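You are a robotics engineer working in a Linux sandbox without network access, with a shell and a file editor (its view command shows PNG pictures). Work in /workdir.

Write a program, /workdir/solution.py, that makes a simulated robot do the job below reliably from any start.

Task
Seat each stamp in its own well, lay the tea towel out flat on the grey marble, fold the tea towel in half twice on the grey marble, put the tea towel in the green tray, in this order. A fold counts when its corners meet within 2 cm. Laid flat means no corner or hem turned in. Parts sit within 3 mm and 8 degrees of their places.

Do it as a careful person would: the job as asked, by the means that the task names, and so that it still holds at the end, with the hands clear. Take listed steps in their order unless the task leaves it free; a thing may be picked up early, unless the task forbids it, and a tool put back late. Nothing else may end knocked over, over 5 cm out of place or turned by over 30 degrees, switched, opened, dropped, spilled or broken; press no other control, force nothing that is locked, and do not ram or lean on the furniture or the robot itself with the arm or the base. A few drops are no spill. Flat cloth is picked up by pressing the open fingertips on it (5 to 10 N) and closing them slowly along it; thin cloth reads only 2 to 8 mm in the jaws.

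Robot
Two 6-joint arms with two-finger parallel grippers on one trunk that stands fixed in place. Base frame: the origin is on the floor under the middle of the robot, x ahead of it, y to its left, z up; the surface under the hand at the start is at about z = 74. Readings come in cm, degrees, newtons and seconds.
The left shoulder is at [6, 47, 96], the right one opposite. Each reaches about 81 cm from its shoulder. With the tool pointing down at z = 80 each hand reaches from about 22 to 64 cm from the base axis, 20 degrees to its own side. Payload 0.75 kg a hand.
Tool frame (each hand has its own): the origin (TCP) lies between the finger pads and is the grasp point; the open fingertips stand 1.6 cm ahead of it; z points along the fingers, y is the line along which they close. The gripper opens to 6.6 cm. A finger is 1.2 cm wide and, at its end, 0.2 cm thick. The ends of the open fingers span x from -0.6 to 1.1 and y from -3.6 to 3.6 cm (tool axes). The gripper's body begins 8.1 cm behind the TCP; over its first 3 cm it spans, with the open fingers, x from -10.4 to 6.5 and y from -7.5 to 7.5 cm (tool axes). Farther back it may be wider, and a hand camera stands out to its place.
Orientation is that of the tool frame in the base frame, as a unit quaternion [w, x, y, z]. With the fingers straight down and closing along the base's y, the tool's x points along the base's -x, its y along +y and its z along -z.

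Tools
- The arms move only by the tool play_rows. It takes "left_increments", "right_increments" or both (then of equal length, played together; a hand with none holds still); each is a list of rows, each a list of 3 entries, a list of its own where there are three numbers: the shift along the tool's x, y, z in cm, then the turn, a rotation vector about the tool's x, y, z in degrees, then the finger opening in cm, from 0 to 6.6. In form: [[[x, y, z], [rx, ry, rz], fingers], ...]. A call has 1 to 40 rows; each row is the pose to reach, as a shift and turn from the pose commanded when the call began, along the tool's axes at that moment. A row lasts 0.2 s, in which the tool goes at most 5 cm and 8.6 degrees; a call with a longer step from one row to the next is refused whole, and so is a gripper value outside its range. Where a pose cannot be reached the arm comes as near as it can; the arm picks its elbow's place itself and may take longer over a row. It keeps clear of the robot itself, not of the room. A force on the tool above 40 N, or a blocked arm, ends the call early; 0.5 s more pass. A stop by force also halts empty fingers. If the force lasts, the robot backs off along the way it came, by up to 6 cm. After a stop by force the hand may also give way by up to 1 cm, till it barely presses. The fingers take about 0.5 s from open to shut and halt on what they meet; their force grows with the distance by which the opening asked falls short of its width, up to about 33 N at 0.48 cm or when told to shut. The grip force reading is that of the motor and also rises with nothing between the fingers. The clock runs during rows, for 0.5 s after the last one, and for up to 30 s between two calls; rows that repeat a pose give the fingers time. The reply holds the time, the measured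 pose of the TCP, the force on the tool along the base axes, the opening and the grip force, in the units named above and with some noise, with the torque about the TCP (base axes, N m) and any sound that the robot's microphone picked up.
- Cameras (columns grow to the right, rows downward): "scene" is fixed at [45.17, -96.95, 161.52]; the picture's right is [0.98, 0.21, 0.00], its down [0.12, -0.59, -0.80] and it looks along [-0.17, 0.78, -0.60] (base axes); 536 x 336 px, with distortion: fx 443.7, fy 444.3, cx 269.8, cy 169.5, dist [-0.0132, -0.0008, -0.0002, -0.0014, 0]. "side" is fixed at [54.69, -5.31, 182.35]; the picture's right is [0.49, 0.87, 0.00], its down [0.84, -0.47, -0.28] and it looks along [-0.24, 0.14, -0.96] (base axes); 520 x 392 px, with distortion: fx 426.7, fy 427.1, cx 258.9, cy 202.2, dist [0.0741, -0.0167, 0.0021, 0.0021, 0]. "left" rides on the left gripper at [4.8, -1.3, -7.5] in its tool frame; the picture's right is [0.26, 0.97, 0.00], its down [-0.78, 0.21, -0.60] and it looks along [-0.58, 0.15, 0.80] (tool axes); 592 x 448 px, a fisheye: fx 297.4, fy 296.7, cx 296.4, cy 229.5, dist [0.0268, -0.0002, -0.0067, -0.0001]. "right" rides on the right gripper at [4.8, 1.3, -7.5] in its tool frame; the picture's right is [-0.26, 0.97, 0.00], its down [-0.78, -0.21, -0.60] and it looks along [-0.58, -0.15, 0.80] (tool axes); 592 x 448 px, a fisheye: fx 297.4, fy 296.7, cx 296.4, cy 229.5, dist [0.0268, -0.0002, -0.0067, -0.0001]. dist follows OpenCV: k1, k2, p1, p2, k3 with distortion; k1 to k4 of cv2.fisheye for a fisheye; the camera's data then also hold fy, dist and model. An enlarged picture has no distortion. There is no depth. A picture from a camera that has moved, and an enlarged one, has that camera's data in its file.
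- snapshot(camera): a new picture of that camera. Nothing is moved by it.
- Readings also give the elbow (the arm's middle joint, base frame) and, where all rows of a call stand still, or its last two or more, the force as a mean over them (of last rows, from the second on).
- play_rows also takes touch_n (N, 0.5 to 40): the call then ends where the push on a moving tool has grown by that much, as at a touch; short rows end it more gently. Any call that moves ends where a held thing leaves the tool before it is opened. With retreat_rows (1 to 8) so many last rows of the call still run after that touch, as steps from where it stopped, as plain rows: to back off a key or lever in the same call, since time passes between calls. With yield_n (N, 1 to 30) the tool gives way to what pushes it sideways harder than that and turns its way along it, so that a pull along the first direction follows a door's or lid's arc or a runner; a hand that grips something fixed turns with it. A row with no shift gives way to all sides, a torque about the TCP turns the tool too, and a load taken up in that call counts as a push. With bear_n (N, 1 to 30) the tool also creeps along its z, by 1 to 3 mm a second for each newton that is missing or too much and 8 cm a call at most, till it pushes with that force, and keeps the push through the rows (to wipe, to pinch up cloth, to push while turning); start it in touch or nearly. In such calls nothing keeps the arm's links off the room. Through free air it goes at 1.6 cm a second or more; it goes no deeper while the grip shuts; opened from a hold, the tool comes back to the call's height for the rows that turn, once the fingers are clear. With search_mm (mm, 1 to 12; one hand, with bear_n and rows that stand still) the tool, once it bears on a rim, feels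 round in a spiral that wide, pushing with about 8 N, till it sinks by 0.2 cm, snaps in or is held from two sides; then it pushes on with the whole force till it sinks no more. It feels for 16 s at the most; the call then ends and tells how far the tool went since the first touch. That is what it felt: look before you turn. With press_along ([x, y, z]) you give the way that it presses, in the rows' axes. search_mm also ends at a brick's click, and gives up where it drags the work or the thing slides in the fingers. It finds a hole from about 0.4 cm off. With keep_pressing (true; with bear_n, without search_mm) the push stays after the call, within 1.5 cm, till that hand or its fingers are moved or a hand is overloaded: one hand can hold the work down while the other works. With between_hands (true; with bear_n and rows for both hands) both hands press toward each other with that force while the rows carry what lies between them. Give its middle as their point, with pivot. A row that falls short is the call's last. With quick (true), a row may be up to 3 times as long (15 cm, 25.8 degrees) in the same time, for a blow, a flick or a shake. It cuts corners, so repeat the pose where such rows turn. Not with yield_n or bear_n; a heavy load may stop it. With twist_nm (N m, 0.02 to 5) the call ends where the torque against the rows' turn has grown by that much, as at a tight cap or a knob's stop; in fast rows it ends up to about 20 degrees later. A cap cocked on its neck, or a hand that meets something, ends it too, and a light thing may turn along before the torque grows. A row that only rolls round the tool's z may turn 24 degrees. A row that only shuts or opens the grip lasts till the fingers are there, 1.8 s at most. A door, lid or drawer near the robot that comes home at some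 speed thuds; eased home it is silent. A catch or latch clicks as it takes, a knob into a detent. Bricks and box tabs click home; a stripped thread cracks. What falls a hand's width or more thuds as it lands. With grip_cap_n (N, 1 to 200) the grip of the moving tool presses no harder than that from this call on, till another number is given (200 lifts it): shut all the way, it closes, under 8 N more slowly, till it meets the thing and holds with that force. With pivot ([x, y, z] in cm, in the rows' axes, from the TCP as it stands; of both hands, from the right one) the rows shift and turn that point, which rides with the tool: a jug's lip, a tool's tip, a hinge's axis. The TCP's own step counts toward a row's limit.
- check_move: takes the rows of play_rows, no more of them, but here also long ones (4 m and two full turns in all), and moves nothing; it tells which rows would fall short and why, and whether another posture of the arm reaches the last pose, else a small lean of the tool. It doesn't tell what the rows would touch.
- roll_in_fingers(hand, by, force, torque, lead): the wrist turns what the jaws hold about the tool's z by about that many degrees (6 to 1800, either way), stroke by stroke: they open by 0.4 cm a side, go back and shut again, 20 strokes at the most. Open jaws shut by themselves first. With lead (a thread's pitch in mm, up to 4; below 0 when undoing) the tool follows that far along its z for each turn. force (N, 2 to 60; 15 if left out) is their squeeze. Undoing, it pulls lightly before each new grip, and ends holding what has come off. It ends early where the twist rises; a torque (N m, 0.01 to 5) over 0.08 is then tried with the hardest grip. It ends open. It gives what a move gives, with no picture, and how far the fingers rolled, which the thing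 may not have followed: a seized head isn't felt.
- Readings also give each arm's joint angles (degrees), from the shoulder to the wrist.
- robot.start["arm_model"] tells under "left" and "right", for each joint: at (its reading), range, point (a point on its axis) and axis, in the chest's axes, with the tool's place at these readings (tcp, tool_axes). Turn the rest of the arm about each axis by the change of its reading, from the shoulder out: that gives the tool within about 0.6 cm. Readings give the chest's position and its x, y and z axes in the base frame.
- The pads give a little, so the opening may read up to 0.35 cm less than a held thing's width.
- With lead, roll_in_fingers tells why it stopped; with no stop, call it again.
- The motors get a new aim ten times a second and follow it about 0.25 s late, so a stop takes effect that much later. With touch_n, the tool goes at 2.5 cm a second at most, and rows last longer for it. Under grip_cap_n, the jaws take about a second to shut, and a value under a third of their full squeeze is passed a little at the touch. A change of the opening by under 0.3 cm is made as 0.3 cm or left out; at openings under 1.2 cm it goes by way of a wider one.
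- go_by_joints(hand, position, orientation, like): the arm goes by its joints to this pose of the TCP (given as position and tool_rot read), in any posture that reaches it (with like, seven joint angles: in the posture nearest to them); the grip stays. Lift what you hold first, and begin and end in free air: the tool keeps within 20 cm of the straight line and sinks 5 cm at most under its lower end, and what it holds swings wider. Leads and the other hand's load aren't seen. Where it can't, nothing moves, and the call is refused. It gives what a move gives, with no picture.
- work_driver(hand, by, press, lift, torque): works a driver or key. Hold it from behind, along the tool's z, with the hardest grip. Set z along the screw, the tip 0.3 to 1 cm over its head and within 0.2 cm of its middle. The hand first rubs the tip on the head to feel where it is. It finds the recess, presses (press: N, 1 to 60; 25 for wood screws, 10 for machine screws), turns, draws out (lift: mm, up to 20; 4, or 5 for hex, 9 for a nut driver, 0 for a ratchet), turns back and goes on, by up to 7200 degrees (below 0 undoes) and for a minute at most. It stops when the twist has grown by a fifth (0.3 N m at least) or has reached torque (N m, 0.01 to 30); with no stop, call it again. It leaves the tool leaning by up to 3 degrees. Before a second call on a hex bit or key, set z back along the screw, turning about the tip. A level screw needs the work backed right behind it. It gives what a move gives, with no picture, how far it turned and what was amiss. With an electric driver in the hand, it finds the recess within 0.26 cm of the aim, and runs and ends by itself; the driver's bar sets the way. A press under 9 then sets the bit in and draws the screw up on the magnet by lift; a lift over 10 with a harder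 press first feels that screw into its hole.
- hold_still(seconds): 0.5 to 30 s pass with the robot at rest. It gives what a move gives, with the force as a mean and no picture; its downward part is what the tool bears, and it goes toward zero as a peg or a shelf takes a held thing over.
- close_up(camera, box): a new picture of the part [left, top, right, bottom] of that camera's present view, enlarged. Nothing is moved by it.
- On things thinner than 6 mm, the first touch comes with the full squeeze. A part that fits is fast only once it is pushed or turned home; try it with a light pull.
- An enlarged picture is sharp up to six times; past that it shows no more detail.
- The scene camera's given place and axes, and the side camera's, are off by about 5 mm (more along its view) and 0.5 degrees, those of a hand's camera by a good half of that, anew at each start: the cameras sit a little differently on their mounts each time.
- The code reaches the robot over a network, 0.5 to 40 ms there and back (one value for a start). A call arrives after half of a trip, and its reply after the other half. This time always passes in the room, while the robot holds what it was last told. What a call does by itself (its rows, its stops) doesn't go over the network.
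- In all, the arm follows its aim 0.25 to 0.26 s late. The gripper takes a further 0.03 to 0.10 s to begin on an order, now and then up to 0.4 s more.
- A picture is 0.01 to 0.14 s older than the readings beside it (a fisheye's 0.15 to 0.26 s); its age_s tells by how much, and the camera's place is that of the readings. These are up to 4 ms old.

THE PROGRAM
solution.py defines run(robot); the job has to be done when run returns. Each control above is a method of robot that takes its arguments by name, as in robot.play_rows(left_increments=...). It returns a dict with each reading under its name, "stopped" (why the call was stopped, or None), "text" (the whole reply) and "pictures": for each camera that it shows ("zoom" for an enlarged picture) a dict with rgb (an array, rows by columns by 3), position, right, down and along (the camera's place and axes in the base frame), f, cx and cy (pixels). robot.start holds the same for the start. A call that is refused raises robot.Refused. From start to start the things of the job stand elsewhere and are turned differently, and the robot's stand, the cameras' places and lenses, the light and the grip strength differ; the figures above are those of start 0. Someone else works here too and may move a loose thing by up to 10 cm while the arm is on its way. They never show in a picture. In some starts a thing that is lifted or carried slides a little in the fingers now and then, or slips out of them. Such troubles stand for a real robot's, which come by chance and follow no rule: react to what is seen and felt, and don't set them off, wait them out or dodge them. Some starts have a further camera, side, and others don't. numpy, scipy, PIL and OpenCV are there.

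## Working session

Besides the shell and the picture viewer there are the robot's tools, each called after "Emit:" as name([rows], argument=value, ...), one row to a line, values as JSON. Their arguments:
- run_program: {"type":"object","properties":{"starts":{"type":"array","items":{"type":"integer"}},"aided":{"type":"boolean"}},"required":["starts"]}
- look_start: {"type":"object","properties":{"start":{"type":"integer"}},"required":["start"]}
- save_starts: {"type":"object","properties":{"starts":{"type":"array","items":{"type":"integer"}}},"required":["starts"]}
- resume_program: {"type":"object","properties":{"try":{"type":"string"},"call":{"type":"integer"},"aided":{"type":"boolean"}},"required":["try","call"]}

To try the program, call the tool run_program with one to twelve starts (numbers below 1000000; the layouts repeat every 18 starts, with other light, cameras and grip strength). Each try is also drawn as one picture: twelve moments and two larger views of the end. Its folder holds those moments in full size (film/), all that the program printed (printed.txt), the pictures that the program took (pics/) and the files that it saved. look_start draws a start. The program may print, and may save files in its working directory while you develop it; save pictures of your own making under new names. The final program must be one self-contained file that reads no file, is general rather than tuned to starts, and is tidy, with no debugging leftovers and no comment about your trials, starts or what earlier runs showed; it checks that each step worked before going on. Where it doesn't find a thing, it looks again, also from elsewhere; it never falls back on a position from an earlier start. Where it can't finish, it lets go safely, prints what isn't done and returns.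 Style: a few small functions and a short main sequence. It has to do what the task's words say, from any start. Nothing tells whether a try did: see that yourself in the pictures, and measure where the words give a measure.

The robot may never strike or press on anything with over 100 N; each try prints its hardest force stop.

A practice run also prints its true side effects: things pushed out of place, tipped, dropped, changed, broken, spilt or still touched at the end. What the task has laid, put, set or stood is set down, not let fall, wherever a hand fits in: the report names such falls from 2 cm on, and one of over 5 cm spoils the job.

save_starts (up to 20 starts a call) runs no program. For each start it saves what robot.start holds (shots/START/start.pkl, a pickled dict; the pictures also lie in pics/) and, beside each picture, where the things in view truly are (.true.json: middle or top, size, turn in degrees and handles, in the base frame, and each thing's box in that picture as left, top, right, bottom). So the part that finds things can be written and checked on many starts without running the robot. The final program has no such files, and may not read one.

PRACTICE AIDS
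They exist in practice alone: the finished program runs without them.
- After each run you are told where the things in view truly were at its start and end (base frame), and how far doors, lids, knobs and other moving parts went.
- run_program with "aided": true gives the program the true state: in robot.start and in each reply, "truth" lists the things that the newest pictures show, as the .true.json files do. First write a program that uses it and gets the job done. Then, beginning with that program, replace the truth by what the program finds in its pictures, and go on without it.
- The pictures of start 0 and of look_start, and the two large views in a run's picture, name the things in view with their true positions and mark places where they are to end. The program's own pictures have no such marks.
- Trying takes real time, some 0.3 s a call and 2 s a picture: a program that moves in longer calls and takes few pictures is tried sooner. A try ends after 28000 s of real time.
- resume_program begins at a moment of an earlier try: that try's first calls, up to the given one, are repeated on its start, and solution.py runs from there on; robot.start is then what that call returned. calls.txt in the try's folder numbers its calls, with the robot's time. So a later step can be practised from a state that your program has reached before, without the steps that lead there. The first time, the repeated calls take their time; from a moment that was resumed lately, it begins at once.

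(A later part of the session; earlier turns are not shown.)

```bash
cd /workdir; cat dev/src/f_fold.py; cat dev/dbg.py
```

```text
# ---------------------------------------------------------------- folding the towel

def level_turn(hand, spot, yaw, least=0):
    """A turn for pinching a ridge along yaw, with both fingertips on the cloth."""
    turn = pinch_turn(hand, spot, yaw, [yaw], least)
    if turn is None:
        raise Trouble("the towel lies out of reach")
    return turn


def in_right_reach(site, spot, line, most=12):
    return spot[0] > site.edge + 6.5 and pinch_turn("right", spot, line, [line], most=most) is not None


def slide_into_reach(arms, site, near, far):
    """While the left hand holds the far end of a line, push its near end to where the right hand can pinch it."""
    middle, span = (near + far) / 2, norm(far - near)
    goal = next(spot for spot in np.linspace(near, vec(site.edge + 11, 2), 20) if in_right_reach(site, spot - [0.5, -1.5], bearing(middle - spot)))
    inset = max(site.edge + 6 - near[0], 0)
    right, left = ([spot + length * unit(middle - spot) for spot in np.linspace(near, goal, 5)] for length in (inset, span))
    arms.fingers("right", 0)
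    arms.jump("right", *tips_at("right", at(right[0], TABLE + 10))[:2])
    arms.follow({"right": [tips_at("right", at(right[0], TABLE + z)) for z in (2, -0.2)]}, step=1.2)
    arms.follow({"right": [tips_at("right", at(spot, TABLE - 0.2)) for spot in right],
                 "left": [tips_at("left", at(spot, TABLE + 1.2), bearing(spot - middle)) for spot in left]}, step=1.2)
    arms.follow({"right": [(arms.goal("right")[0] + [0, 0, 3], None, None), (None, None, OPEN)]})
    return goal, goal + span * unit(middle - goal)


def take_far_end(arms, near, far, width):
    """Pinch the towel with the left hand at the far end of a line."""
    line = bearing(far - near)
    arms.jump("left", *tips_at("left", at(far, TABLE + 10), line)[:2])
    pinch(arms, "left", far, level_turn("left", far, line), width, 7)
    arms.shift("left", vec(0, 0, 1))
    arms.recover_aim("left")


def take_near_end(arms, near, far, width):
    """Pinch the towel with the right hand at the near end of a line."""
    line = bearing(far - near)
    pinch(arms, "right", near, level_turn("right", near, line, 8), width, 7, 0.6)
    if not lift(arms, "right") or not holds_cloth(arms, "left"):
        raise Trouble("the towel's ends were not both caught")


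def carry_line(arms, span, stages):
    """Take the line between the hands through stages of its middle, its bearing and its height."""
    carry(arms, {hand: [tips_at(hand, at(middle - SIGN[hand] * span / 2 * way(line), TABLE + z), line) for middle, line, z in stages]
                 for hand in HANDS}, step=1.8)


def fold_across(arms, site, towel):
    """Bring the short edges of the flat towel together."""
    middle, _, along, across = towel.frame()
    hem = towel.hem_end()

    def on_middle(seen, spot, forward, end):
        side = way(bearing(forward) + 90)
        spot = seen.white_stripe(spot - hem * WHITE_STRIPE / 2 * side, side) + hem * WHITE_STRIPE / 2 * side
        return seen.end_of(spot, end * forward) - end * 2.2 * forward
    near, far = (on_middle(towel, middle + hem * WHITE_STRIPE / 2 * along + end * 12 * across, across, end) for end in (-1, 1))
    take_far_end(arms, near, far, 3.4)
    if not in_right_reach(site, near, bearing(far - near)):
        near, far = slide_into_reach(arms, site, near, far)
    near = on_middle(Towel([view_from_above(arms, "right", near, 88, 0, box(near, 8))], near - 10, near + 10), near, unit(far - near), -1)
    take_near_end(arms, near, far, 3.4)
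    line, middle, span, depth = bearing(far - near), (near + far) / 2, norm(far - near), LENGTH / 2 - 1.2
    end = vec(site.edge + 10, site.low + span / 2 + 3.6)
    carry_line(arms, span, [(middle, line, 6), (middle, line, depth + 3), ((middle + end) / 2, line / 2 + 45, depth + 4), (end, 90, depth + 4)])
    lay(arms, site, {hand: end[1] - SIGN[hand] * span / 2 for hand in HANDS}, depth, site.edge + 26.5, 1.4, 12)
    let_go(arms, *HANDS)
    return see_folded(arms, site, vec(site.edge + 17, site.low + 16), (LENGTH / 2 - WHITE_STRIPE, WIDTH))


def fold_along(arms, site, half):
    """Fold the doubled towel once more, square to its first fold."""
    a, b, c, d = half.quadrilateral()
    far, near = sorted([(a + b) / 2, (c + d) / 2], key=lambda spot: -spot[0])
    near, far = near + 1.4 * unit(far - near), far - 1.6 * unit(far - near)
    take_far_end(arms, near, far, 6.4)
    arms.jump("right", *tips_at("right", at(near - 3 * unit(far - near), TABLE + 8), bearing(far - near), 12)[:2])
    take_near_end(arms, near, far, 6.4)
    line, middle, span = bearing(far - near), (near + far) / 2, norm(far - near)
    path = [(vec(site.edge + 6.5 + span / 2, site.low + y), 0, z) for y, z in ((2, 14.5), (2, 13), (8, 10), (17, 1.4))]
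    carry_line(arms, span, [(middle, line, 6), (middle, line, 14.5)] + path)
    let_go(arms, *HANDS, ahead=(0, 2))
    return see_folded(arms, site, path[-1][0] - [0, 5], (LENGTH / 2, WIDTH / 2))


def see_folded(arms, site, near, size):
    arms.park("right")
    picture = overlook(arms, "left", box(near, np.divide(size, 2) + 2))
    return Towel([picture], np.maximum(near - 20, [0, site.low - 1]), near + 20, TABLE + 0.3)


def scoop(arms, crest, line, depth, width=3.6, lean=42):
    """Slide the lower finger of the slanting left hand under a fold that faces along a line, and shut the fingers."""
    turn = tool(line - 90, lean, line + 180)
    lower = turn.apply(TIPS + [0, width / 2, 0])
    path = [(at(crest + out * way(line), TABLE + z) - lower, turn, width) for out, z in ((2, 8), (2, 1.5), (1.5, -0.15), (-depth, -0.15))]
    arms.jump("left", *path[0][:2])
    arms.follow({"left": path[:2]})
    arms.follow({"left": path[2:]}, step=0.5)
    HOOK[0]("under")
    arms.follow({"left": [(path[-1][0] + share * 0.6 * turn.apply([0, width / 2, 0]), None, width * (1 - share)) for share in (0.25, 0.5, 0.75, 1, 1, 1)]})
    HOOK[0]("shut")
    return lift(arms, "left")


HOOK = [lambda tag: None]


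def put_in_tray(arms, site, packet):
    """Draw the folded towel by the middle of its last fold over the marble and the rim into the tray."""
    middle, _, along, _ = packet.frame(0)
    line, ahead = bearing(along) + 90, site.tray_turn + 90
    crest = packet.end_of(middle, way(line))
    if not any(scoop(arms, crest, line, depth) for depth in (1.5, 2.5, 3.5)):
        raise Trouble("the folded towel was not caught")
    path = [(crest + 4 * way(line), 3.5, line, 42), (site.tray - 24 * way(ahead), 5, ahead, 42), (site.tray - 10 * way(ahead), 7, ahead, 42),
            (site.tray, 5, ahead, 42), (site.tray + 6.3 * way(ahead), 2.2, ahead, 25)]
    turns = [tool(toward - 90, lean, toward + 180) for _, _, toward, lean in path]
    carry(arms, {"left": [(at(place, TABLE + z) - turn.apply(TIPS), turn, None) for (place, z, _, _), turn in zip(path, turns)]}, 1.5)
    arms.follow({"left": [(None, None, 1.2)] * 3 + [(arms.goal("left")[0] - turns[-1].apply([0, 0, 6]), None, None)]}, step=1)
    return Towel([overlook(arms, "left", box(site.tray, TRAY / 2 + 1), -90)], site.tray - 18, site.tray + 18, TRAY_FLOOR + 0.3)
"""dev helpers: logging arms, state save/restore for resume"""
import sys,time,pickle,os,glob
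sys.path.insert(0,'/workdir/dev')
import main
from main import *
np.set_printoptions(precision=2,suppress=True,linewidth=200)
T0=time.time()
_call=Arms.call
def call(self,control,**k):
    r=_call(self,control,**k)
    extra=[l for l in r['text'].split('\n') if l and not l.startswith(('time','left_','right_','chest','left joints','right joints','stops so'))]
    if extra: print('   note:',r['time'],control,extra)
    return r
Arms.call=call
def show(a,tag,*hs):
    print(f"[{a.read['time']:.1f}s/{time.time()-T0:.0f}s] {tag}",*[f"{h} at {a.pose(h)[0]} off {a.pose(h)[0]-a.goal(h)[0]} F{a.read[h+'_force']} gap {a.gap(h)} q{a.joints(h).round().astype(int)}" for h in hs])
def thing(src,name):
    for t in (src.read if isinstance(src,Arms) else src).get('truth') or []:
        if t['name']==name: return t
def keep(name,obj): pickle.dump(obj,open(name+'.pkl','wb'))
def load(run,name): return pickle.load(open(glob.glob(f'/workdir/runs/{run}*/{name}.pkl')[0],'rb'))
def quiet():
    sys.stdout=open('log.txt','w',buffering=1)
def draw(pic,solids,pose,spots=None):
    im=np.array(pic['rgb']).copy()
    if spots is not None:
        for u,v in spots.astype(int): im[v,u]=(0,255,255)
    for s in solids:
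        c=project(pic,placed(s,pose)); cv2.polylines(im,[np.int32(cv2.convexHull(np.float32(c))*16)],True,(0,0,0),1,cv2.LINE_AA,4)
    return im
NPIC=[0]
def save(tag,im):
    os.makedirs('dbg',exist_ok=True); NPIC[0]+=1; cv2.imwrite(f'dbg/{NPIC[0]:03d}_{tag}.jpg',np.ascontiguousarray(im[...,::-1])); return NPIC[0]
def short(v):
    if isinstance(v,np.ndarray): return str(v) if v.size<25 else f'array{v.shape}'
    if isinstance(v,(tuple,list)): return '('+', '.join(short(x) for x in v[:8])+')'
    if isinstance(v,Rot): return 'R'
    if isinstance(v,dict): return 'pic' if 'rgb' in v else '{'+', '.join(f'{k}:{short(x)}' for k,x in v.items())+'}'
    if isinstance(v,Arms): return ''
    if isinstance(v,float): return f'{v:.2f}'
    return str(v)
ARMS=[None]
def trace(*names):
    for n in names:
        def wrapf(f,n):
            def g(*a,**k):
                if a and isinstance(a[0],Arms): ARMS[0]=a[0]
                try: r=f(*a,**k)
                except Trouble as e:
                    print(f'[{ARMS[0].read["time"]:.0f}s] {n} raised',e); raise
                A=ARMS[0]
                print(f'[{A.read["time"] if A else 0:.0f}s/{time.time()-T0:.0f}] {n}{short([x for x in a if isinstance(x,str)])} ->',short(r)); return r
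            return g
        setattr(main,n,wrapf(getattr(main,n),n))
def watch_fits():
    _fo=main.fit_outline
    def fo(picture,solids,spots,g,f):
        r=_fo(picture,solids,spots,g,f); n=save('fit',draw(picture,solids,r[0],spots)); keep(f'dbg/{n:03d}',(picture,g,f)); print('     fit',n,r[0],round(r[1],2),'moved',r[0]-g[0]); return r
    main.fit_outline=fo

def watch_moves():
    _lo=Arms.lower_onto
    def lo(s,h,p,R,**k):
        r=_lo(s,h,p,R,**k); print('     lower_onto miss',s.pose(h)[0]-p,s.gap(h)); return r
    Arms.lower_onto=lo
    _ph=main.press_home
    def ph(a,seat,turn):
        r=_ph(a,seat,turn); print('     press_home',r,a.pose('right')[0]-seat,a.read['right_force']); return r
    main.press_home=ph

# ---- checkpoints for resume_program
def ncalls():
    return NC[0]
NC=[0]
class Counting:
    def __init__(s,robot): s._r=robot; s.start=robot.start; s.Refused=robot.Refused
    def __getattr__(s,n):
        f=getattr(s._r,n)
        def g(**k):
            NC[0]+=1; r=f(**k); LAST[0]=r; return r
        return g
LAST=[None]
def checkpoint(a,tag,**extra):
    a.wait(); st={k:v for k,v in a.__dict__.items() if k!='robot'}
    keep('cp_'+tag,dict(state=st,start=a.robot.start,n=NC[0],extra=extra)); print('CHECKPOINT',tag,'call',NC[0],'time',a.read['time'])
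def begin(robot):
    """Arms, and the extras of the checkpoint if this is a resumed run"""
    quiet(); r=Counting(robot)
    if robot.start['time']<0.01: a=Arms(r); ARMS[0]=a; return a,None
    for f in sorted(glob.glob('/workdir/runs/*/cp_*.pkl')):
        c=pickle.load(open(f,'rb')); rd=c['state']['read']
        if abs(rd['time']-robot.start['time'])<0.3 and norm(vec(*rd['left_position'])-robot.start['left_position'])<0.3 and norm(vec(*rd['right_position'])-robot.start['right_position'])<0.3:
            r.start=c['start']; a=Arms(r); a.__dict__.update(c['state']); a.read.update(robot.start); NC[0]=c['n']; ARMS[0]=a; print('resumed',f); return a,dict(c['extra'],tag=f.split('cp_')[1][:-4])
    raise SystemExit('no checkpoint')
def corners(a):
    t=thing(a,'tea towel'); return None if t is None else np.array(t['own_corners'])
def towel(a,tag=''):
    t=thing(a,'tea towel'); print('   towel',tag,*((t['own_corners'],t['lies_open'],'top',t['top_z']) if t else ['unseen']))
def shot(a,tag,pic):
    n=save(tag,pic['rgb']); keep(f'dbg/{n:03d}_{tag}',dict(pic=pic,towel=thing(a,'tea towel'),truth=a.read.get('truth')))
_look=Arms.look
def look(s,*x,**k):
    p=_look(s,*x,**k)
    if LAST[0] and LAST[0].get('truth'): s.read['truth']=LAST[0]['truth']
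    return p
Arms.look=look
def draw_towel(T,C=None,true=None):
    im=T.rgb.copy(); px=lambda p:tuple(np.int32((np.asarray(p)[:2]-T.points[0,0,:2])[::-1]*SCALE).tolist())
    cv2.drawContours(im,cv2.findContours(np.uint8(T.shape),cv2.RETR_EXTERNAL,cv2.CHAIN_APPROX_NONE)[0],-1,(255,255,0),1)
    for s,c,l,w,_ in C or []:
        if s<0.45: continue
        cv2.line(im,px(c),px(c+5*l),(255,0,0),2); cv2.line(im,px(c),px(c+2.5*w),(0,255,0),2); cv2.putText(im,'%d'%(100*s),px(c-2*l-2*w),0,0.45,(0,0,0),1,cv2.LINE_AA)
    for i,c in enumerate([] if true is None else true): cv2.circle(im,px(c),3,(255,0,255),-1)
    return im
def tray(a,tag=''):
    t=thing(a,'green tray'); print('   tray',tag,t and {k:v for k,v in t.items() if k not in('name','box','size')})
def variant(name):
    os.makedirs('/workdir/locks',exist_ok=True)
    for i in range(99):
        try: os.mkdir(f'/workdir/locks/{name}_{i}'); print('VARIANT',i,time.strftime('%H:%M:%S')); return i
        except FileExistsError: pass
def survey_dbg(a,yc,tag):
    a.follow({h:[(None,None,OPEN)] for h in HANDS}); a.park('right')
    area=np.array([[x,yc+y,74] for x in (21,61) for y in (-26,0,26)],float)
    pic=overlook(a,area); shot(a,tag,pic); towel(a); return pic
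def P(h,p,yaw=None,g=None): return (p,upright(h,p,yaw),g)
def meet(a):
    c=corners(a); print('   meet 03/12',norm(c[0]-c[3]).round(1),norm(c[1]-c[2]).round(1),'01/23',norm(c[0]-c[1]).round(1),norm(c[2]-c[3]).round(1),'02/13',norm(c[0]-c[2]).round(1),norm(c[1]-c[3]).round(1))
def pinch2(a,h,spot,turn,width,force=6):
    point = at(spot, TABLE + 0.8) - turn.apply(TIPS)
    a.follow({h: [(point + [0, 0, 4], turn, width), (point, None, None)]}, step=1.5)
    down = turn.inv().apply([0, 0, -1]).tolist()
    a.fingers(h, *[width] * 5, bear_n=force, press_along=down)
    for _ in range(3):
        g=a.gap(h); ok=a.fingers(h, g/2, 0, 0, bear_n=force, press_along=down)
        if ok: break
def TP(h,p,yaw=None,g=None):
    """pose that puts the fingertips at p"""
    R=upright(h,p+[0,0,1.65],yaw); return (p-R.apply(TIPS),R,g)

def watch_cloth():
    """log the towel steps with the truth"""
    def after(name,f):
        g0=getattr(main,name)
        def g(*a,**k):
            A=a[0]
            try: r=g0(*a,**k)
            except Trouble as e: print(f'[{A.read["time"]:.0f}s] {name} raised',e); raise
            print(f'[{A.read["time"]:.0f}s/{time.time()-T0:.0f}] {name}',*[x for x in a if isinstance(x,str)],end=' '); f(A,a,r); return r
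        setattr(main,name,g)
    def tw(A):
        t=thing(A,'tea towel'); return 'unseen' if t is None else f"{t['own_corners']} {t['lies_open']} top {t['top_z']}".replace(', ',',')
    def pin(A,a,r):
        h=a[1]; p,R=A.pose(h); tip=p+R.apply(TIPS); c=corners(A)
        print('spot',a[2].round(1),'miss',(tip-at(a[2],74)).round(1),'lean',round(np.degrees(np.arccos(-R.apply([0,0,1])[2]))),'w',a[4],'gap',A.gap(h),'' if c is None else f'nearest c{norm(c-tip).argmin()} {norm(c-tip).min():.1f}')
    after('pinch',pin)
    after('lift',lambda A,a,r:print(r,[A.gap(h) for h in a[1:]],tw(A)))
    after('stretch',lambda A,a,r:print(round(r,1),[A.gap(h) for h in HANDS],tw(A)))
    after('trail',lambda A,a,r:print(a[3:],tw(A)))
    after('lay',lambda A,a,r:print(tw(A)))
    after('let_go',lambda A,a,r:print(tw(A)))
    after('take_corner',lambda A,a,r:print(r and (round(r.score,2),r.sense)))
    after('find_tray',lambda A,a,r:print(r,(thing(A,'green tray') or {}).get('centre'),(thing(A,'green tray') or {}).get('yaw')))
    def sv(A,a,r):
        print('sides',norm(np.roll(r.quadrilateral(),-1,0)-r.quadrilateral()),'misfit',round(r.misfit(42.8,30.2),2),round(r.misfit(42.8,15.1),2),'hem',r.hem_end(),tw(A))
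    after('survey',sv)
    after('see_folded',lambda A,a,r:print('sides',norm(np.roll(r.quadrilateral(),-1,0)-r.quadrilateral()),'misfit',round(r.misfit(max(a[3]),min(a[3])),2),tw(A),corner_gap(A)))
    after('slide_into_reach',lambda A,a,r:print(r,tw(A)))
    _i=Towel.__init__
    def init(s,pic,low,high,height=TABLE):
        A=ARMS[0]; n=NPIC[0]+1; os.makedirs('dbg',exist_ok=True); keep(f'dbg/{n:03d}',dict(pic=pic,low=low,high=high,height=height,towel=thing(A,'tea towel')))
        try: _i(s,pic,low,high,height)
        except Trouble: save('none',pic[0]['rgb']); raise
        caller=sys._getframe(1).f_code.co_name
        save(caller,draw_towel(s,s.corners() if caller in('survey','take_corner') else None,corners(A)))
    Towel.__init__=init
def corner_gap(a):
    c=corners(a); return None if c is None else f'MAX {norm(c[:,None]-c).max():.1f} 01/23 {norm(c[0]-c[1]):.1f} {norm(c[2]-c[3]):.1f} 03/12 {norm(c[0]-c[3]):.1f} {norm(c[1]-c[2]):.1f}'

def watch_carry():
    g0=main.carry
    def g(a,paths,*x,**k):
        g0(a,paths,*x,**k); t=thing(a,'tea towel'); print('     carried',[(a.pose(h)[0].round(1).tolist(),a.gap(h)) for h in paths],t and str(t['own_corners']).replace(', ',','))
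    main.carry=g
def flat_state(a,site,run,n):
    d=pickle.load(open(f'/workdir/runs/{run}/dbg/{n:03d}.pkl','rb')); return Towel(d['pic'],d['low'],d['high'],d['height'])

def st(a,tag): t=thing(a,'tea towel'); print('   ',tag,t and str(t['own_corners']).replace(', ',','),t and t['top_z'],corner_gap(a))
def leaned(p,yaw,lean,toward): R=tool(yaw,lean,toward); return (p-R.apply(TIPS),R,None)
def tips(a,h): p,R=a.goal(h); return p+R.apply(TIPS)
def watch_sink():
    _s=Arms.sink
    def s(a,h,*x,**k):
        r=_s(a,h,*x,**k); print('     sink miss',(a.pose(h)[0]-a.goal(h)[0]).round(2)); return r
    Arms.sink=s
```

Emit:
resume_program(try="054_start5", call=178, aided=true)

```text
start 5: the program ran to its end; ended at 343 s after 17 calls; force stops 0; side effects: tea towel is still touched; picture: runs/068_start5/film.png
truly, at the start (base frame, cm): round biscuit stamp middle [28.0, -28.7, 77.2], turned -90.0 degrees; square biscuit stamp middle [37.0, -12.3, 77.2], turned -32.0 degrees; six-sided biscuit stamp middle [28.0, -21.5, 77.2], turned -75.0 degrees; oval biscuit stamp middle [34.5, -21.5, 77.2], turned -40.0 degrees; three-sided biscuit stamp middle [35.0, -29.0, 77.2], turned -125.0 degrees; diamond biscuit stamp middle [28.3, -11.5, 77.2], turned 63.0 degrees; oblong biscuit stamp middle [40.7, -21.5, 77.2], turned -80.0 degrees; tea towel middle [40.1, 14.5, 75.9], its own corners [[42.6, 0.1, 74.1], [46.3, 14.8, 74.1], [33.3, 25.6, 74.1], [31.4, 11.6, 74.2]], 23% lying open; grey marble top [41.0, 15.0, 74.0], turned -90.0 degrees; towel tray top [40.1, 47.7, 74.4], turned -83.0 degrees; drying board middle [40.5, -21.5, 74.5], turned -90.0 degrees; stamp holder middle [50.8, -21.5, 75.8], turned -90.0 degrees; skinning box front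 clip middle [37.0, -35.1, 74.6], turned to 0.0 degrees (shut 0.0, open 90.0); green tray middle [40.1, 47.7, 75.1], turned -83.0 degrees; skinning box lid middle [37.0, -42.5, 75.7], turned -180.0 degrees; skinning box right clip middle [26.7, -42.5, 74.6], turned to 0.0 degrees (shut 0.0, open 90.0)
truly, at the end (base frame, cm): round biscuit stamp middle [28.0, -28.7, 77.2], turned -90.0 degrees; square biscuit stamp middle [37.0, -12.3, 77.2], turned -32.0 degrees; six-sided biscuit stamp middle [28.0, -21.5, 77.2], turned -75.0 degrees; oval biscuit stamp middle [34.5, -21.5, 77.2], turned -40.0 degrees; three-sided biscuit stamp middle [35.0, -29.0, 77.2], turned -125.0 degrees; diamond biscuit stamp middle [28.3, -11.5, 77.2], turned 63.0 degrees; oblong biscuit stamp middle [40.7, -21.5, 77.2], turned -80.0 degrees; tea towel middle [34.7, -4.1, 82.2], its own corners [[23.8, -3.9, 75.6], [24.4, -3.7, 75.2], [23.8, -3.0, 75.6], [23.4, -3.4, 76.8]], 7% lying open; grey marble top [41.0, 15.0, 74.0], turned -90.0 degrees; towel tray top [40.1, 47.7, 74.4], turned -83.0 degrees; stamp holder middle [50.8, -21.5, 75.8], turned -90.0 degrees; drying board middle [40.5, -21.5, 74.5], turned -90.0 degrees; skinning box front clip middle [37.0, -35.1, 74.6], turned to 0.0 degrees (shut 0.0, open 90.0); skinning box right clip middle [26.7, -42.5, 74.6], turned to 0.0 degrees (shut 0.0, open 90.0); skinning box left clip middle [47.3, -42.5, 74.6], turned to 0.0 degrees (shut 0.0, open 90.0); skinning box lid middle [37.0, -42.5, 75.7], turned -180.0 degrees
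truly, parts that move: skinning box front clip turns from 0 (shut) to 90 (open) degrees: 0 at the start, 0 to 0 on the way, 0 at the end; skinning box right clip turns from 0 (shut) to 90 (open) degrees: 0 at the start, 0 to 0 on the way, 0 at the end; skinning box back clip turns from 0 (shut) to 90 (open) degrees: 0 at the start, 0 to 0 on the way, 0 at the end; skinning box left clip turns from 0 (shut) to 90 (open) degrees: 0 at the start, 0 to 0 on the way, 0 at the end
```

```bash
cd /workdir; cat dev/src/e_cloth.py; cat dev/src/d_clothsee.py
```

```text
# ---------------------------------------------------------------- handling cloth

TIPS = vec(0.25, 0, FINGERTIP)
INWARD = {"left": -90, "right": 90}
HEM, INSET, OVER_BODY = 2.2, 1.2, 11
BLUE_LENGTH = LENGTH - WHITE_STRIPE
SPAN = BLUE_LENGTH - 2 * INSET


def box(middle, half):
    return np.array([at(middle + np.multiply(half, signs), TABLE) for signs in itertools.product((-1, 0, 1), repeat=2)])


def out_of_view(arms, hand, pose, points):
    """By how many pixels points would lie outside of the picture or behind the fingertips, with the tool at this pose."""
    camera = carried(arms.camera(hand), arms.pose(hand), pose)
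    tips = project(camera, pose[0] + pose[1].apply([[1.1, -3.3, FINGERTIP], [1.1, 3.3, FINGERTIP]]))
    spots = project(camera, points)
    return max(0, -3 * spots.min(), (spots[:, 1] - np.polyval(np.polyfit(*tips.T, 1), spots[:, 0])).max())


def overlook(arms, hand, points, yaw=0):
    """A picture of these points, from as low and as nearly overhead as will show them best."""
    centre, yaw, views = points.mean(0)[:2], yaw + 15 * SIGN[hand], []
    for height, back in itertools.product(range(87, 130, 5), range(-2, 24, 3)):
        place = at(centre - back * way(yaw) - max(height - 93, 0) / 2.5 * way(heading(hand, centre)), height)
        turn = upright(hand, place, yaw)
        if room(hand, place, turn) >= 5 and place[0] > 10:
            views.append((out_of_view(arms, hand, (place, turn), points), place, turn))
            if views[-1][0] == 0:
                break
    if not views:
        raise Trouble("there is no place to look from")
    arms.fingers(hand, OPEN)
    arms.jump(hand, *min(views, key=lambda view: view[0])[1:])
    return arms.look(hand, points)


def find_tray(arms, near):
    for offset in ((0, 0), (0, 0), (0, 14), (0, -16), (0, -32)):
        seen = see_tray(overlook(arms, "left", box(near + offset, TRAY / 2 + 3), -90))
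        if seen and np.abs(seen[1] - TRAY).max() < 1.5:
            return seen[0], seen[2]
        near = seen[0] if seen else near
    raise Trouble("the green tray was not found")


class Site:
    """Where the marble and the tray are, and the stretch of marble that the tray leaves free."""

    def __init__(self, arms):
        arms.park("right")
        sightings = []
        for y in (15, 30, 0, -15):
            sightings.append(see_marble(overlook(arms, "left", box(vec(41, y), MARBLE / 2 + 2))))
            self.marble, contrast = max(sightings, key=lambda seen: seen[1])
            if contrast > 0.12:
                break
        self.tray, self.tray_turn = find_tray(arms, self.marble + [0, 32])
        self.edge = self.marble[0] - MARBLE[0] / 2 - 2
        self.low = self.marble[1] - MARBLE[1] / 2
        self.middle = min(self.marble[1], (self.low + placed(box(vec(0, 0), TRAY / 2 - [1, 0]), np.r_[self.tray, 0, self.tray_turn, 0, 0])[:, 1].min()) / 2)

    def off_tray(self, places):
        """How far outside of the tray's rim places are."""
        return (np.abs((places - self.tray) @ np.transpose([way(self.tray_turn), way(self.tray_turn + 90)])) - TRAY / 2).max(-1)

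    def is_open(self, spot):
        """Whether the fingers can come down on the worktop here."""
        return spot[0] > self.edge + 5.6 and spot[1] > self.low + 0.3 and self.off_tray(spot) > 1


def survey(arms, site):
    """The towel as it lies on the marble."""
    if not holds_cloth(arms, "right"):
        arms.park("right")
    pictures = [overlook(arms, "left", box(site.marble + [side * 10.5, 0], (10.5, MARBLE[1] / 2 + 1))) for side in (-1, 1)]
    return Towel(pictures, site.marble - MARBLE / 2 - 6, site.marble + MARBLE / 2 + 6)


def tips_at(hand, point, yaw=None, lean=0):
    """The stop of a path that has the fingertips at a point."""
    turn = upright(hand, point + [0, 0, FINGERTIP], yaw, lean)
    return point - turn.apply(TIPS), turn, None


def carry(arms, paths, step=2.0):
    """Follow paths with cloth in the hands."""
    if not arms.follow(paths, step):
        raise Trouble("the arms were held up")
    if not all(holds_cloth(arms, hand) for hand in paths):
        raise Trouble("the towel slipped out of the fingers")


def holds_cloth(arms, hand):
    return arms.grip[hand] == 0 and arms.gap(hand) > 0.07


def pinch_turn(hand, spot, yaw, towards, least=0, most=34):
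    """The most upright turn, leaning toward one of these bearings, with which the fingertips reach a spot."""
    turns = (tool(yaw, lean, toward) for lean in np.arange(least, most + 1, 2) for toward in towards)
    return next((turn for turn in turns if room(hand, at(spot, TABLE) - turn.apply(TIPS), turn) >= 4), None)


def pinch(arms, hand, spot, turn, width, force=6, thickness=0.3):
    """Press the open fingertips on the cloth and close them along it."""
    slant = width / 2 * abs(turn.apply([0, 1, 0])[2])
    point = at(spot, TABLE + 0.5 + thickness + slant) - turn.apply(TIPS)
    here, over = arms.goal(hand)[0], point + [0, 0, 5]
    arms.follow({hand: [(at(over, max(here[2], over[2])), upright(hand, at(over, max(here[2], over[2]))), width), (over, turn, None)]})
    if not arms.sink(hand, point, 1 + thickness):
        raise Trouble("the fingers met something beside the towel")
    press = dict(bear_n=force, press_along=turn.inv().apply([0, 0, -1]).tolist())
    arms.fingers(hand, *[width] * 5, **press)
    for _ in range(3):
        if arms.fingers(hand, arms.gap(hand) * 2 / 3, arms.gap(hand) / 3, 0, 0, **press):
            break
    arms.grip[hand] = 0


def lift(arms, *hands):
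    """Raise the pinched cloth a little. False if a hand comes up empty."""
    arms.follow({hand: [(arms.goal(hand)[0] + [0, 0, 3], None, None)] for hand in hands}, step=1)
    for hand in HANDS:
        arms.recover_aim(hand)
    return all(holds_cloth(arms, hand) for hand in hands)


def let_go(arms, *hands, ahead=(2, 0)):
    """Open the fingers and draw them off the cloth, over the edge that they held."""
    goals = {hand: arms.goal(hand)[0] + at(ahead, 0) for hand in hands}
    arms.follow({hand: [(None, None, 2.0)] * 3 + [(goals[hand] + [0, 0, 1.2], None, None)] for hand in hands}, step=0.8)
    arms.follow({hand: [tips_at(hand, goals[hand] + [-1, -3 * SIGN[hand], 8], yaw_of(arms, hand), 10)[:2] + (OPEN,)] for hand in hands})


def lay(arms, site, lanes, depth, reach, low=1.7, lean=0):
    """Hang the cloth before the worktop and draw it up over the edge until the fingertips are at x = reach."""
    path = [(site.edge + 4, depth + 3), (site.edge - 4, depth + 2), (site.edge - 4, max(depth - 3.5, OVER_BODY)),
            (site.edge + 3, max(depth - 6, OVER_BODY)), (reach - 10, low + 3), (reach, low)]
    carry(arms, {hand: [tips_at(hand, vec(x, y, TABLE + z), yaw_of(arms, hand), lean) for x, z in path] for hand, y in lanes.items()}, step=1.8)


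def set_down(arms, site):
    """Lower whatever the hands still hold onto the marble, and open them."""
    holding = [hand for hand in HANDS if holds_cloth(arms, hand)]
    for hand in HANDS:
        if hand not in holding:
            arms.follow({hand: [(None, None, 3.0), (at(arms.goal(hand)[0], max(arms.goal(hand)[0][2], 88)), None, OPEN)]})
            arms.park(hand)
    if holding:
        places = {"left": vec(38, site.middle + 8), "right": vec(34, site.low + 10)}
        arms.follow({hand: [tips_at(hand, at(places[hand], z), INWARD[hand]) for z in (100, TABLE + 5)] for hand in holding})
        let_go(arms, *holding)


# ---------------------------------------------------------------- spreading the towel

def corner_grip(site, hand, corner, width=3.4):
    """Spot and turn for pinching up the long hem by a corner; None if that is out of reach."""
    spot = corner.place + INSET * corner.along + (width / 2 + BESIDE[0]) * corner.across
    yaw = bearing(corner.along)
    turn = pinch_turn(hand, spot, yaw, [yaw, yaw + 180])
    return (spot, turn) if turn is not None and site.is_open(spot) else None


BESIDE = [0.0]


def take_corner(arms, site, hand, near, reach, suits=lambda corner: True):
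    """Pick up the best corner that a close look shows within some cm of a place; gives it, or None."""
    for width in (3.4, 4.2, 5.0):
        for _ in range(3):
            picture = view_from_above(arms, hand, near, 89 + reach / 2, 0, box(near, reach + 6))
            corners = [c for c in Towel([picture], near - reach - 8, near + reach + 8).corners()
                       if c.score > 0.45 and norm(c.place - near) < reach and suits(c) and corner_grip(site, hand, c, width)]
            if not corners:
                return None
            corner, centred = corners[0], norm(corners[0].place - near) < 4
            near, reach = corner.place, 5
            if centred:
                break
        pinch(arms, hand, *corner_grip(site, hand, corner, width), width, force=2 * width)
        if lift(arms, hand):
            return corner
        arms.fingers(hand, OPEN)
    return None


def take_fold(arms, site, towel):
    """Pinch the towel with the left hand where it comes nearest to the tray."""
    inner = towel.points[cv2.erode(np.uint8(towel.shape), disc(2.5)) > 0][:, :2]
    for spot in sorted(inner[::7], key=site.off_tray):
        turn = pinch_turn("left", spot, site.tray_turn - 90, [-90])
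        if turn is not None and site.is_open(spot) and site.off_tray(spot) > 3:
            view_from_above(arms, "left", spot, 90)
            pinch(arms, "left", spot, turn, 5.5, force=10, thickness=1.5)
            return lift(arms, "left")
    return False


def take_anywhere(arms, site, towel):
    """Pick the towel up with the left hand, by a corner if it shows one and lies clear of the tray."""
    corners = [] if site.off_tray(towel.places).min() < 0.3 else [c for c in towel.corners() if corner_grip(site, "left", c)]
    if not (any(take_corner(arms, site, "left", corner.place, 6) for corner in corners[:2]) or take_fold(arms, site, towel)):
        raise Trouble("the towel could not be picked up")


EDGE_DRAG = [True]


def take_lowest_corner(arms, site):
    """Let the towel hang from the left hand, trail its lower end before the right hand, and take the corner there."""
    lane, tips = max(site.low + 9, 0), arms.goal("left")[0]
    carry(arms, {"left": [tips_at("left", at(tips, TABLE + 28))]}, step=2.5)
    for yaw, height, senses in ((-135, 32, [1]), (45, 32, [1]), (-45, 26, [1]), (-135, 22, [1, -1])):
        arms.park("right")
        trail(arms, site, lane, yaw, height)
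        corner = take_corner(arms, site, "right", vec(33, lane + 5), 12, lambda corner: corner.sense in senses)
        if corner:
            return corner
    raise Trouble("no second corner of the towel was found")


def trail(arms, site, lane, yaw, height):
    start = site.edge - 2.5 if EDGE_DRAG[0] else site.edge + 8
    carry(arms, {"left": [tips_at("left", vec(start + 10, lane, TABLE + 55)), tips_at("left", vec(start, lane, TABLE + 56), yaw)]}, step=3)
    arms.wait(1)
    path = [(start, lane, 45), (start + 12, lane + 4, 42)] * EDGE_DRAG[0] + [(50, lane + 14, height)]
    carry(arms, {"left": [tips_at("left", vec(x, y, TABLE + z), yaw) for x, y, z in path]})


def tips_apart(poses):
    return norm(np.subtract(*[point + turn.apply(TIPS) for point, turn in map(poses, HANDS)]))


def stretch(arms, right, yaws, least, most):
    """Hang the towel between the hands and part them until it is taut; gives their distance then."""
    first = np.clip(tips_apart(arms.pose) - 1, least, most - 3)
    ends = {"right": right, "left": right + [0, first, 0]}
    halfway = {hand: at((arms.goal(hand)[0] + ends[hand]) / 2, TABLE + 24) for hand in HANDS}
    carry(arms, {hand: [(halfway[hand], upright(hand, halfway[hand], yaw_of(arms, hand)), None), tips_at(hand, ends[hand], yaws[hand])] for hand in HANDS})
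    for span in np.linspace(first, most, int((most - first) / 1.2) + 2)[1:]:
        carry(arms, {"left": [tips_at("left", right + [0, span, 0], yaws["left"])], "right": [(None, None, None)]})
        if tips_apart(arms.goal) - tips_apart(arms.pose) > 0.8:
            break
    return tips_apart(arms.pose)


def yaw_of(arms, hand):
    """The yaw that the hand would have if it were set upright."""
    x, y, _, _ = arms.goal(hand)[1].as_quat()
    return wrap(2 * np.degrees(np.arctan2(-x, y)))


def open_triangle(arms, site):
    """Lay the towel down double between the hands, and bring the left hand to the tip of the upper flap."""
    turn = 90 - bearing(arms.goal("left")[0] - arms.goal("right")[0])
    yaws = {"left": yaw_of(arms, "left") + turn, "right": 60}
    span = stretch(arms, vec(40, site.low + 1, TABLE + 32), yaws, 24, 49) - 1
    path = [(54, 30, span), (54, 28, span), (35, 10, span), (site.edge + 7, 2.5, min(span, 41))]
    carry(arms, {hand: [tips_at(hand, vec(x, site.low + 1 + (hand == "left") * width, TABLE + z), yaws[hand]) for x, z, width in path]
                 for hand in HANDS}, step=3.5)
    let_go(arms, "left", ahead=(0, 0))
    held = arms.goal("right")[0][:2]

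    def suits(corner):
        return corner.sense < 0 and 32 < norm(held - corner.place) < 46 and corner.along @ unit(held - corner.place) > 0.8
    if not any(take_corner(arms, site, "left", corner.place, 5, suits) for corner in survey(arms, site).corners() if suits(corner)):
        raise Trouble("no long edge of the towel lies free")


def long_edge(site, towel):
    """Two corners with the far long edge between them, if the hands can reach them."""
    corners = [corner for corner in towel.corners() if corner.score > 0.5]
    for left, right in itertools.permutations(corners, 2):
        chord = left.place - right.place
        if (36 < norm(chord) < LENGTH + 1 and chord[1] > 20 and min(right.along @ unit(chord), -left.along @ unit(chord)) > 0.8
                and right.sense > 0 > left.sense and corner_grip(site, "left", left) and corner_grip(site, "right", right)):
            return {"right": right, "left": left}
    return None


def spread(arms, site):
    """Lay the towel out flat; gives how it then lies."""
    for _ in range(ROUNDS[0]):
        towel = survey(arms, site)
        if towel.misfit(BLUE_LENGTH, WIDTH) < 1.0:
            return towel
        try:
            edge = long_edge(site, towel)
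            if edge:
                if not all(take_corner(arms, site, hand, corner.place, 4) for hand, corner in edge.items()):
                    raise Trouble("the corners of the towel were not caught")
            else:
                take_anywhere(arms, site, towel)
                take_lowest_corner(arms, site)
                open_triangle(arms, site)
            right = site.middle - SPAN / 2
            span = stretch(arms, vec(site.edge + 8, right, TABLE + 33), INWARD, 30, SPAN + 0.5)
            lay(arms, site, {"right": right, "left": right + span - 0.6}, WIDTH - HEM - 1.5, site.edge + 30.5, low=1.5)
            let_go(arms, *HANDS)
        except Trouble as trouble:
            print(f"{trouble}; starting anew")
            set_down(arms, site)
    survey(arms, site)
    raise Trouble("the towel could not be laid flat")


ROUNDS = [2]
# ---------------------------------------------------------------- seeing marble, tray and towel

MARBLE, TRAY, TRAY_RIM, TRAY_FLOOR = vec(38, 50), vec(27, 20.5), TABLE + 2.2, TABLE + 0.4
LENGTH, WIDTH, BLUE_STRIPE, WHITE_STRIPE = 44.0, 30.2, 3.2, 1.2
WORKTOP = vec(12, -40), vec(72, 80)
SCALE = 6

Corner = namedtuple("Corner", "score place along across sense")


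def disc(radius):
    return cv2.getStructuringElement(cv2.MORPH_ELLIPSE, (2 * round(radius * SCALE) + 1,) * 2)


def largest(mask):
    parts, count = ndimage.label(mask)
    return parts == 1 + np.argmax(np.bincount(parts.ravel(), minlength=2)[1:])


def rectangle(places):
    """Middle, size and bearing of the long side of the smallest rectangle round some places."""
    middle, size, angle = cv2.minAreaRect(np.float32(places[:, :2]))
    return vec(*middle), vec(max(size), min(size)), wrap(angle + 90 * (size[1] > size[0]), 180)


def see_marble(picture):
    """Middle of the marble, as the oblong with the best border of grey against wood, and that border's contrast."""
    points = grid(*WORKTOP, TABLE, SCALE)
    rgb = redraw(picture, points)
    warmth = np.where(rgb.max(2) > 40, np.clip(-blueness(rgb), -0.05, 0.45), 0.15)
    rows, columns = np.int32(MARBLE * SCALE)
    border = np.pad(np.pad(np.zeros((rows - 2 * SCALE, columns - 2 * SCALE)), SCALE, constant_values=-1), SCALE, constant_values=1)
    contrast = cv2.filter2D(warmth, -1, border - border.mean() * np.abs(border) / np.abs(border).mean()) / (border > 0).sum()
    return points[np.unravel_index(contrast.argmax(), contrast.shape)][:2], contrast.max()


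def see_tray(picture):
    """Middle, size and bearing of the largest green thing; None if there is none."""
    points = grid(*WORKTOP, TRAY_RIM, SCALE)
    red, green, blue = np.moveaxis(np.log(cv2.GaussianBlur(redraw(picture, points), (0, 0), 1) + np.float32(8)), 2, 0)
    mask = ndimage.binary_opening((green - red > 0.17) & (green - blue > 0.12 * (green - red)), disc(0.2))
    mask &= largest(cv2.dilate(np.uint8(mask), disc(1.5)))
    return rectangle(points[mask]) if mask.sum() > 60 * SCALE ** 2 else None


class Towel:
    """The towel on the worktop, between two corners of a box, as pictures of equal bands of that box show it."""

    def __init__(self, pictures, low, high, height=TABLE):
        self.points = grid(low, high, height + 0.1, SCALE)
        bands = map(redraw, pictures, np.array_split(self.points, len(pictures)))
        self.rgb = cv2.GaussianBlur(np.vstack(list(bands)), (0, 0), 0.7)
        level = np.log(self.rgb + np.float32(8))
        tint = np.minimum(level[..., 2] - level[..., 0], 3 * (level[..., 2] - level[..., 1]))
        grey = (np.abs(tint) < 0.25) & (self.rgb.min(2) > 40)
        cast, light = (np.median(values[grey]) if grey.any() else 0 for values in (tint, self.rgb.max(2)))
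        self.hidden = ndimage.binary_opening((self.rgb.max(2) <= 0.45 * light) & (tint < cast + 0.4), disc(0.4))
        blue = ndimage.binary_opening((tint > cast + 0.25) & (level[..., 1] > level[..., 0]) & ~self.hidden, disc(0.3))
        self.shape = ndimage.binary_fill_holes(largest(cv2.morphologyEx(np.uint8(blue), cv2.MORPH_CLOSE, disc(1.2))))
        self.blue = blue & self.shape
        self.places = self.points[self.shape][:, :2]
        if len(self.places) < 5 * SCALE ** 2:
            raise Trouble("the towel is not where it was expected")
        self.edge = max(cv2.findContours(np.uint8(self.shape), cv2.RETR_EXTERNAL, cv2.CHAIN_APPROX_NONE)[0], key=len)[:, 0, ::-1]
        self.outline = self.points[tuple(self.edge.T)][:, :2]

    def corners(self):
        """What looks most like corners of its blue part, best first, with the ways along the long and the short side."""
        u, v = np.meshgrid(np.arange(-2.9, 7, 0.4), np.arange(-1.9, 4, 0.4), indexing="ij")
        inside = (u > 0) & (v > 0)
        stripe = inside & (u % (BLUE_STRIPE + WHITE_STRIPE) < BLUE_STRIPE)
        near = np.exp(-np.hypot(u, v) / 4)
        weights = sum(share * part * near / near[part].sum() for share, part in ((1, stripe), (-0.3, inside & ~stripe), (-1.5, ~inside)))
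        blue = np.pad(np.float32(self.blue), 9 * SCALE)
        covered = np.pad(np.float32(self.shape | self.hidden), 9 * SCALE, constant_values=1)
        turns, scores = list(itertools.product(range(0, 360, 6), (90, -90))), []
        for angle, side in turns:
            offsets = np.int32(np.round(SCALE * (u[..., None] * way(angle) + v[..., None] * way(angle + side) + 9)))
            scores.append(sum(image[tuple(np.moveaxis(self.edge[:, None] + offsets[part], 2, 0))] @ weights[part]
                              for image, part in ((blue, inside), (covered, ~inside))))
        scores, places, found = np.array(scores), self.outline, []
        while scores.max() > 0.3:
            turn, spot = np.unravel_index(scores.argmax(), scores.shape)
            found.append(Corner(scores.max(), places[spot], way(turns[turn][0]), way(sum(turns[turn])), turns[turn][1] // 90))
            scores[:, norm(places - places[spot]) < 4] = 0
        return found

    def frame(self, facing=90):
        """Middle and size of the rectangle round its blue part, and the ways along the long and the short side."""
        middle, size, angle = rectangle(self.places)
        angle = wrap(angle - facing, 180) + facing
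        return middle, size, way(angle), way(angle - 90)

    def quadrilateral(self, facing=90):
        """Where straight lines along its four sides meet, in order round it, a long side first."""
        middle, size, along, across = self.frame(facing)
        lines = []
        for out, (reach, half) in zip((along, across, -along, -across), itertools.cycle((size / 2, size[::-1] / 2))):
            side = way(bearing(out) + 90)
            depth, place = (self.outline - middle) @ out, (self.outline - middle) @ side
            near = (depth > max(reach - 4, 0)) & (np.abs(place) < half - 2)
            slope, offset = np.polyfit(place[near], depth[near], 1) if near.sum() > 10 else (0, reach)
            lines.append(np.r_[out - slope * side, offset])
        return np.array([middle + np.linalg.solve([a[:2], b[:2]], [a[2], b[2]]) for a, b in zip(lines, np.roll(lines, -1, 0))])

    def misfit(self, length, width):
        """By how many cm, at worst, it differs from a whole rectangle of this size."""
        tips = self.quadrilateral()
        sides = norm(np.roll(tips, -1, 0) - tips) - [length, width, length, width]
        bulges = [cv2.pointPolygonTest(np.float32(tips), place.tolist(), True) for place in self.outline[::3]]
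        return max(np.abs(sides).max() / 1.3, np.abs(bulges).max(), max(norm(self.outline - tip).min() for tip in tips))

    def colours(self, places):
        rows, columns = np.moveaxis((places - self.points[0, 0, :2]) * SCALE, -1, 0).astype(np.float32)
        return np.log(cv2.remap(self.rgb, columns, rows, cv2.INTER_LINEAR) + np.float32(8))

    def hem_end(self):
        """1 if, lying flat, it has its white hem at the left end, else -1."""
        a, b, c, d = self.quadrilateral()
        unlike = []
        for ends, out in (((a, d), unit(a - b)), ((b, c), unit(b - a))):
            line = np.linspace(*ends, 60)[3:-3, None]
            beyond, stripe = (self.colours(line + np.outer(start + vec(0.4, 0.6, 0.8), out)) for start in (0, -BLUE_STRIPE - WHITE_STRIPE))
            unlike.append(np.abs(beyond - stripe).mean())
        return 1 if unlike[0] < unlike[1] else -1

    def white_stripe(self, point, along):
        """The place on the middle line of the white stripe that is nearest to a point."""
        offsets = self.points[self.blue][:, :2] - point
        phases = offsets[norm(offsets) < 6.6] @ along * 2 * np.pi / (BLUE_STRIPE + WHITE_STRIPE)
        taper = np.cos(norm(offsets[norm(offsets) < 6.6]) / 6.6 * np.pi / 2)
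        return point + along * np.angle(-taper @ np.exp(1j * phases)) * (BLUE_STRIPE + WHITE_STRIPE) / (2 * np.pi)

    def end_of(self, point, out):
        """Where a line from a point leaves it."""
        band = self.places[np.abs((self.places - point) @ way(bearing(out) + 90)) < 2.2]
        if len(band) < 5 * SCALE ** 2:
            raise Trouble("the towel is no longer where it was")
        return point + out * np.percentile((band - point) @ out, 99)
```

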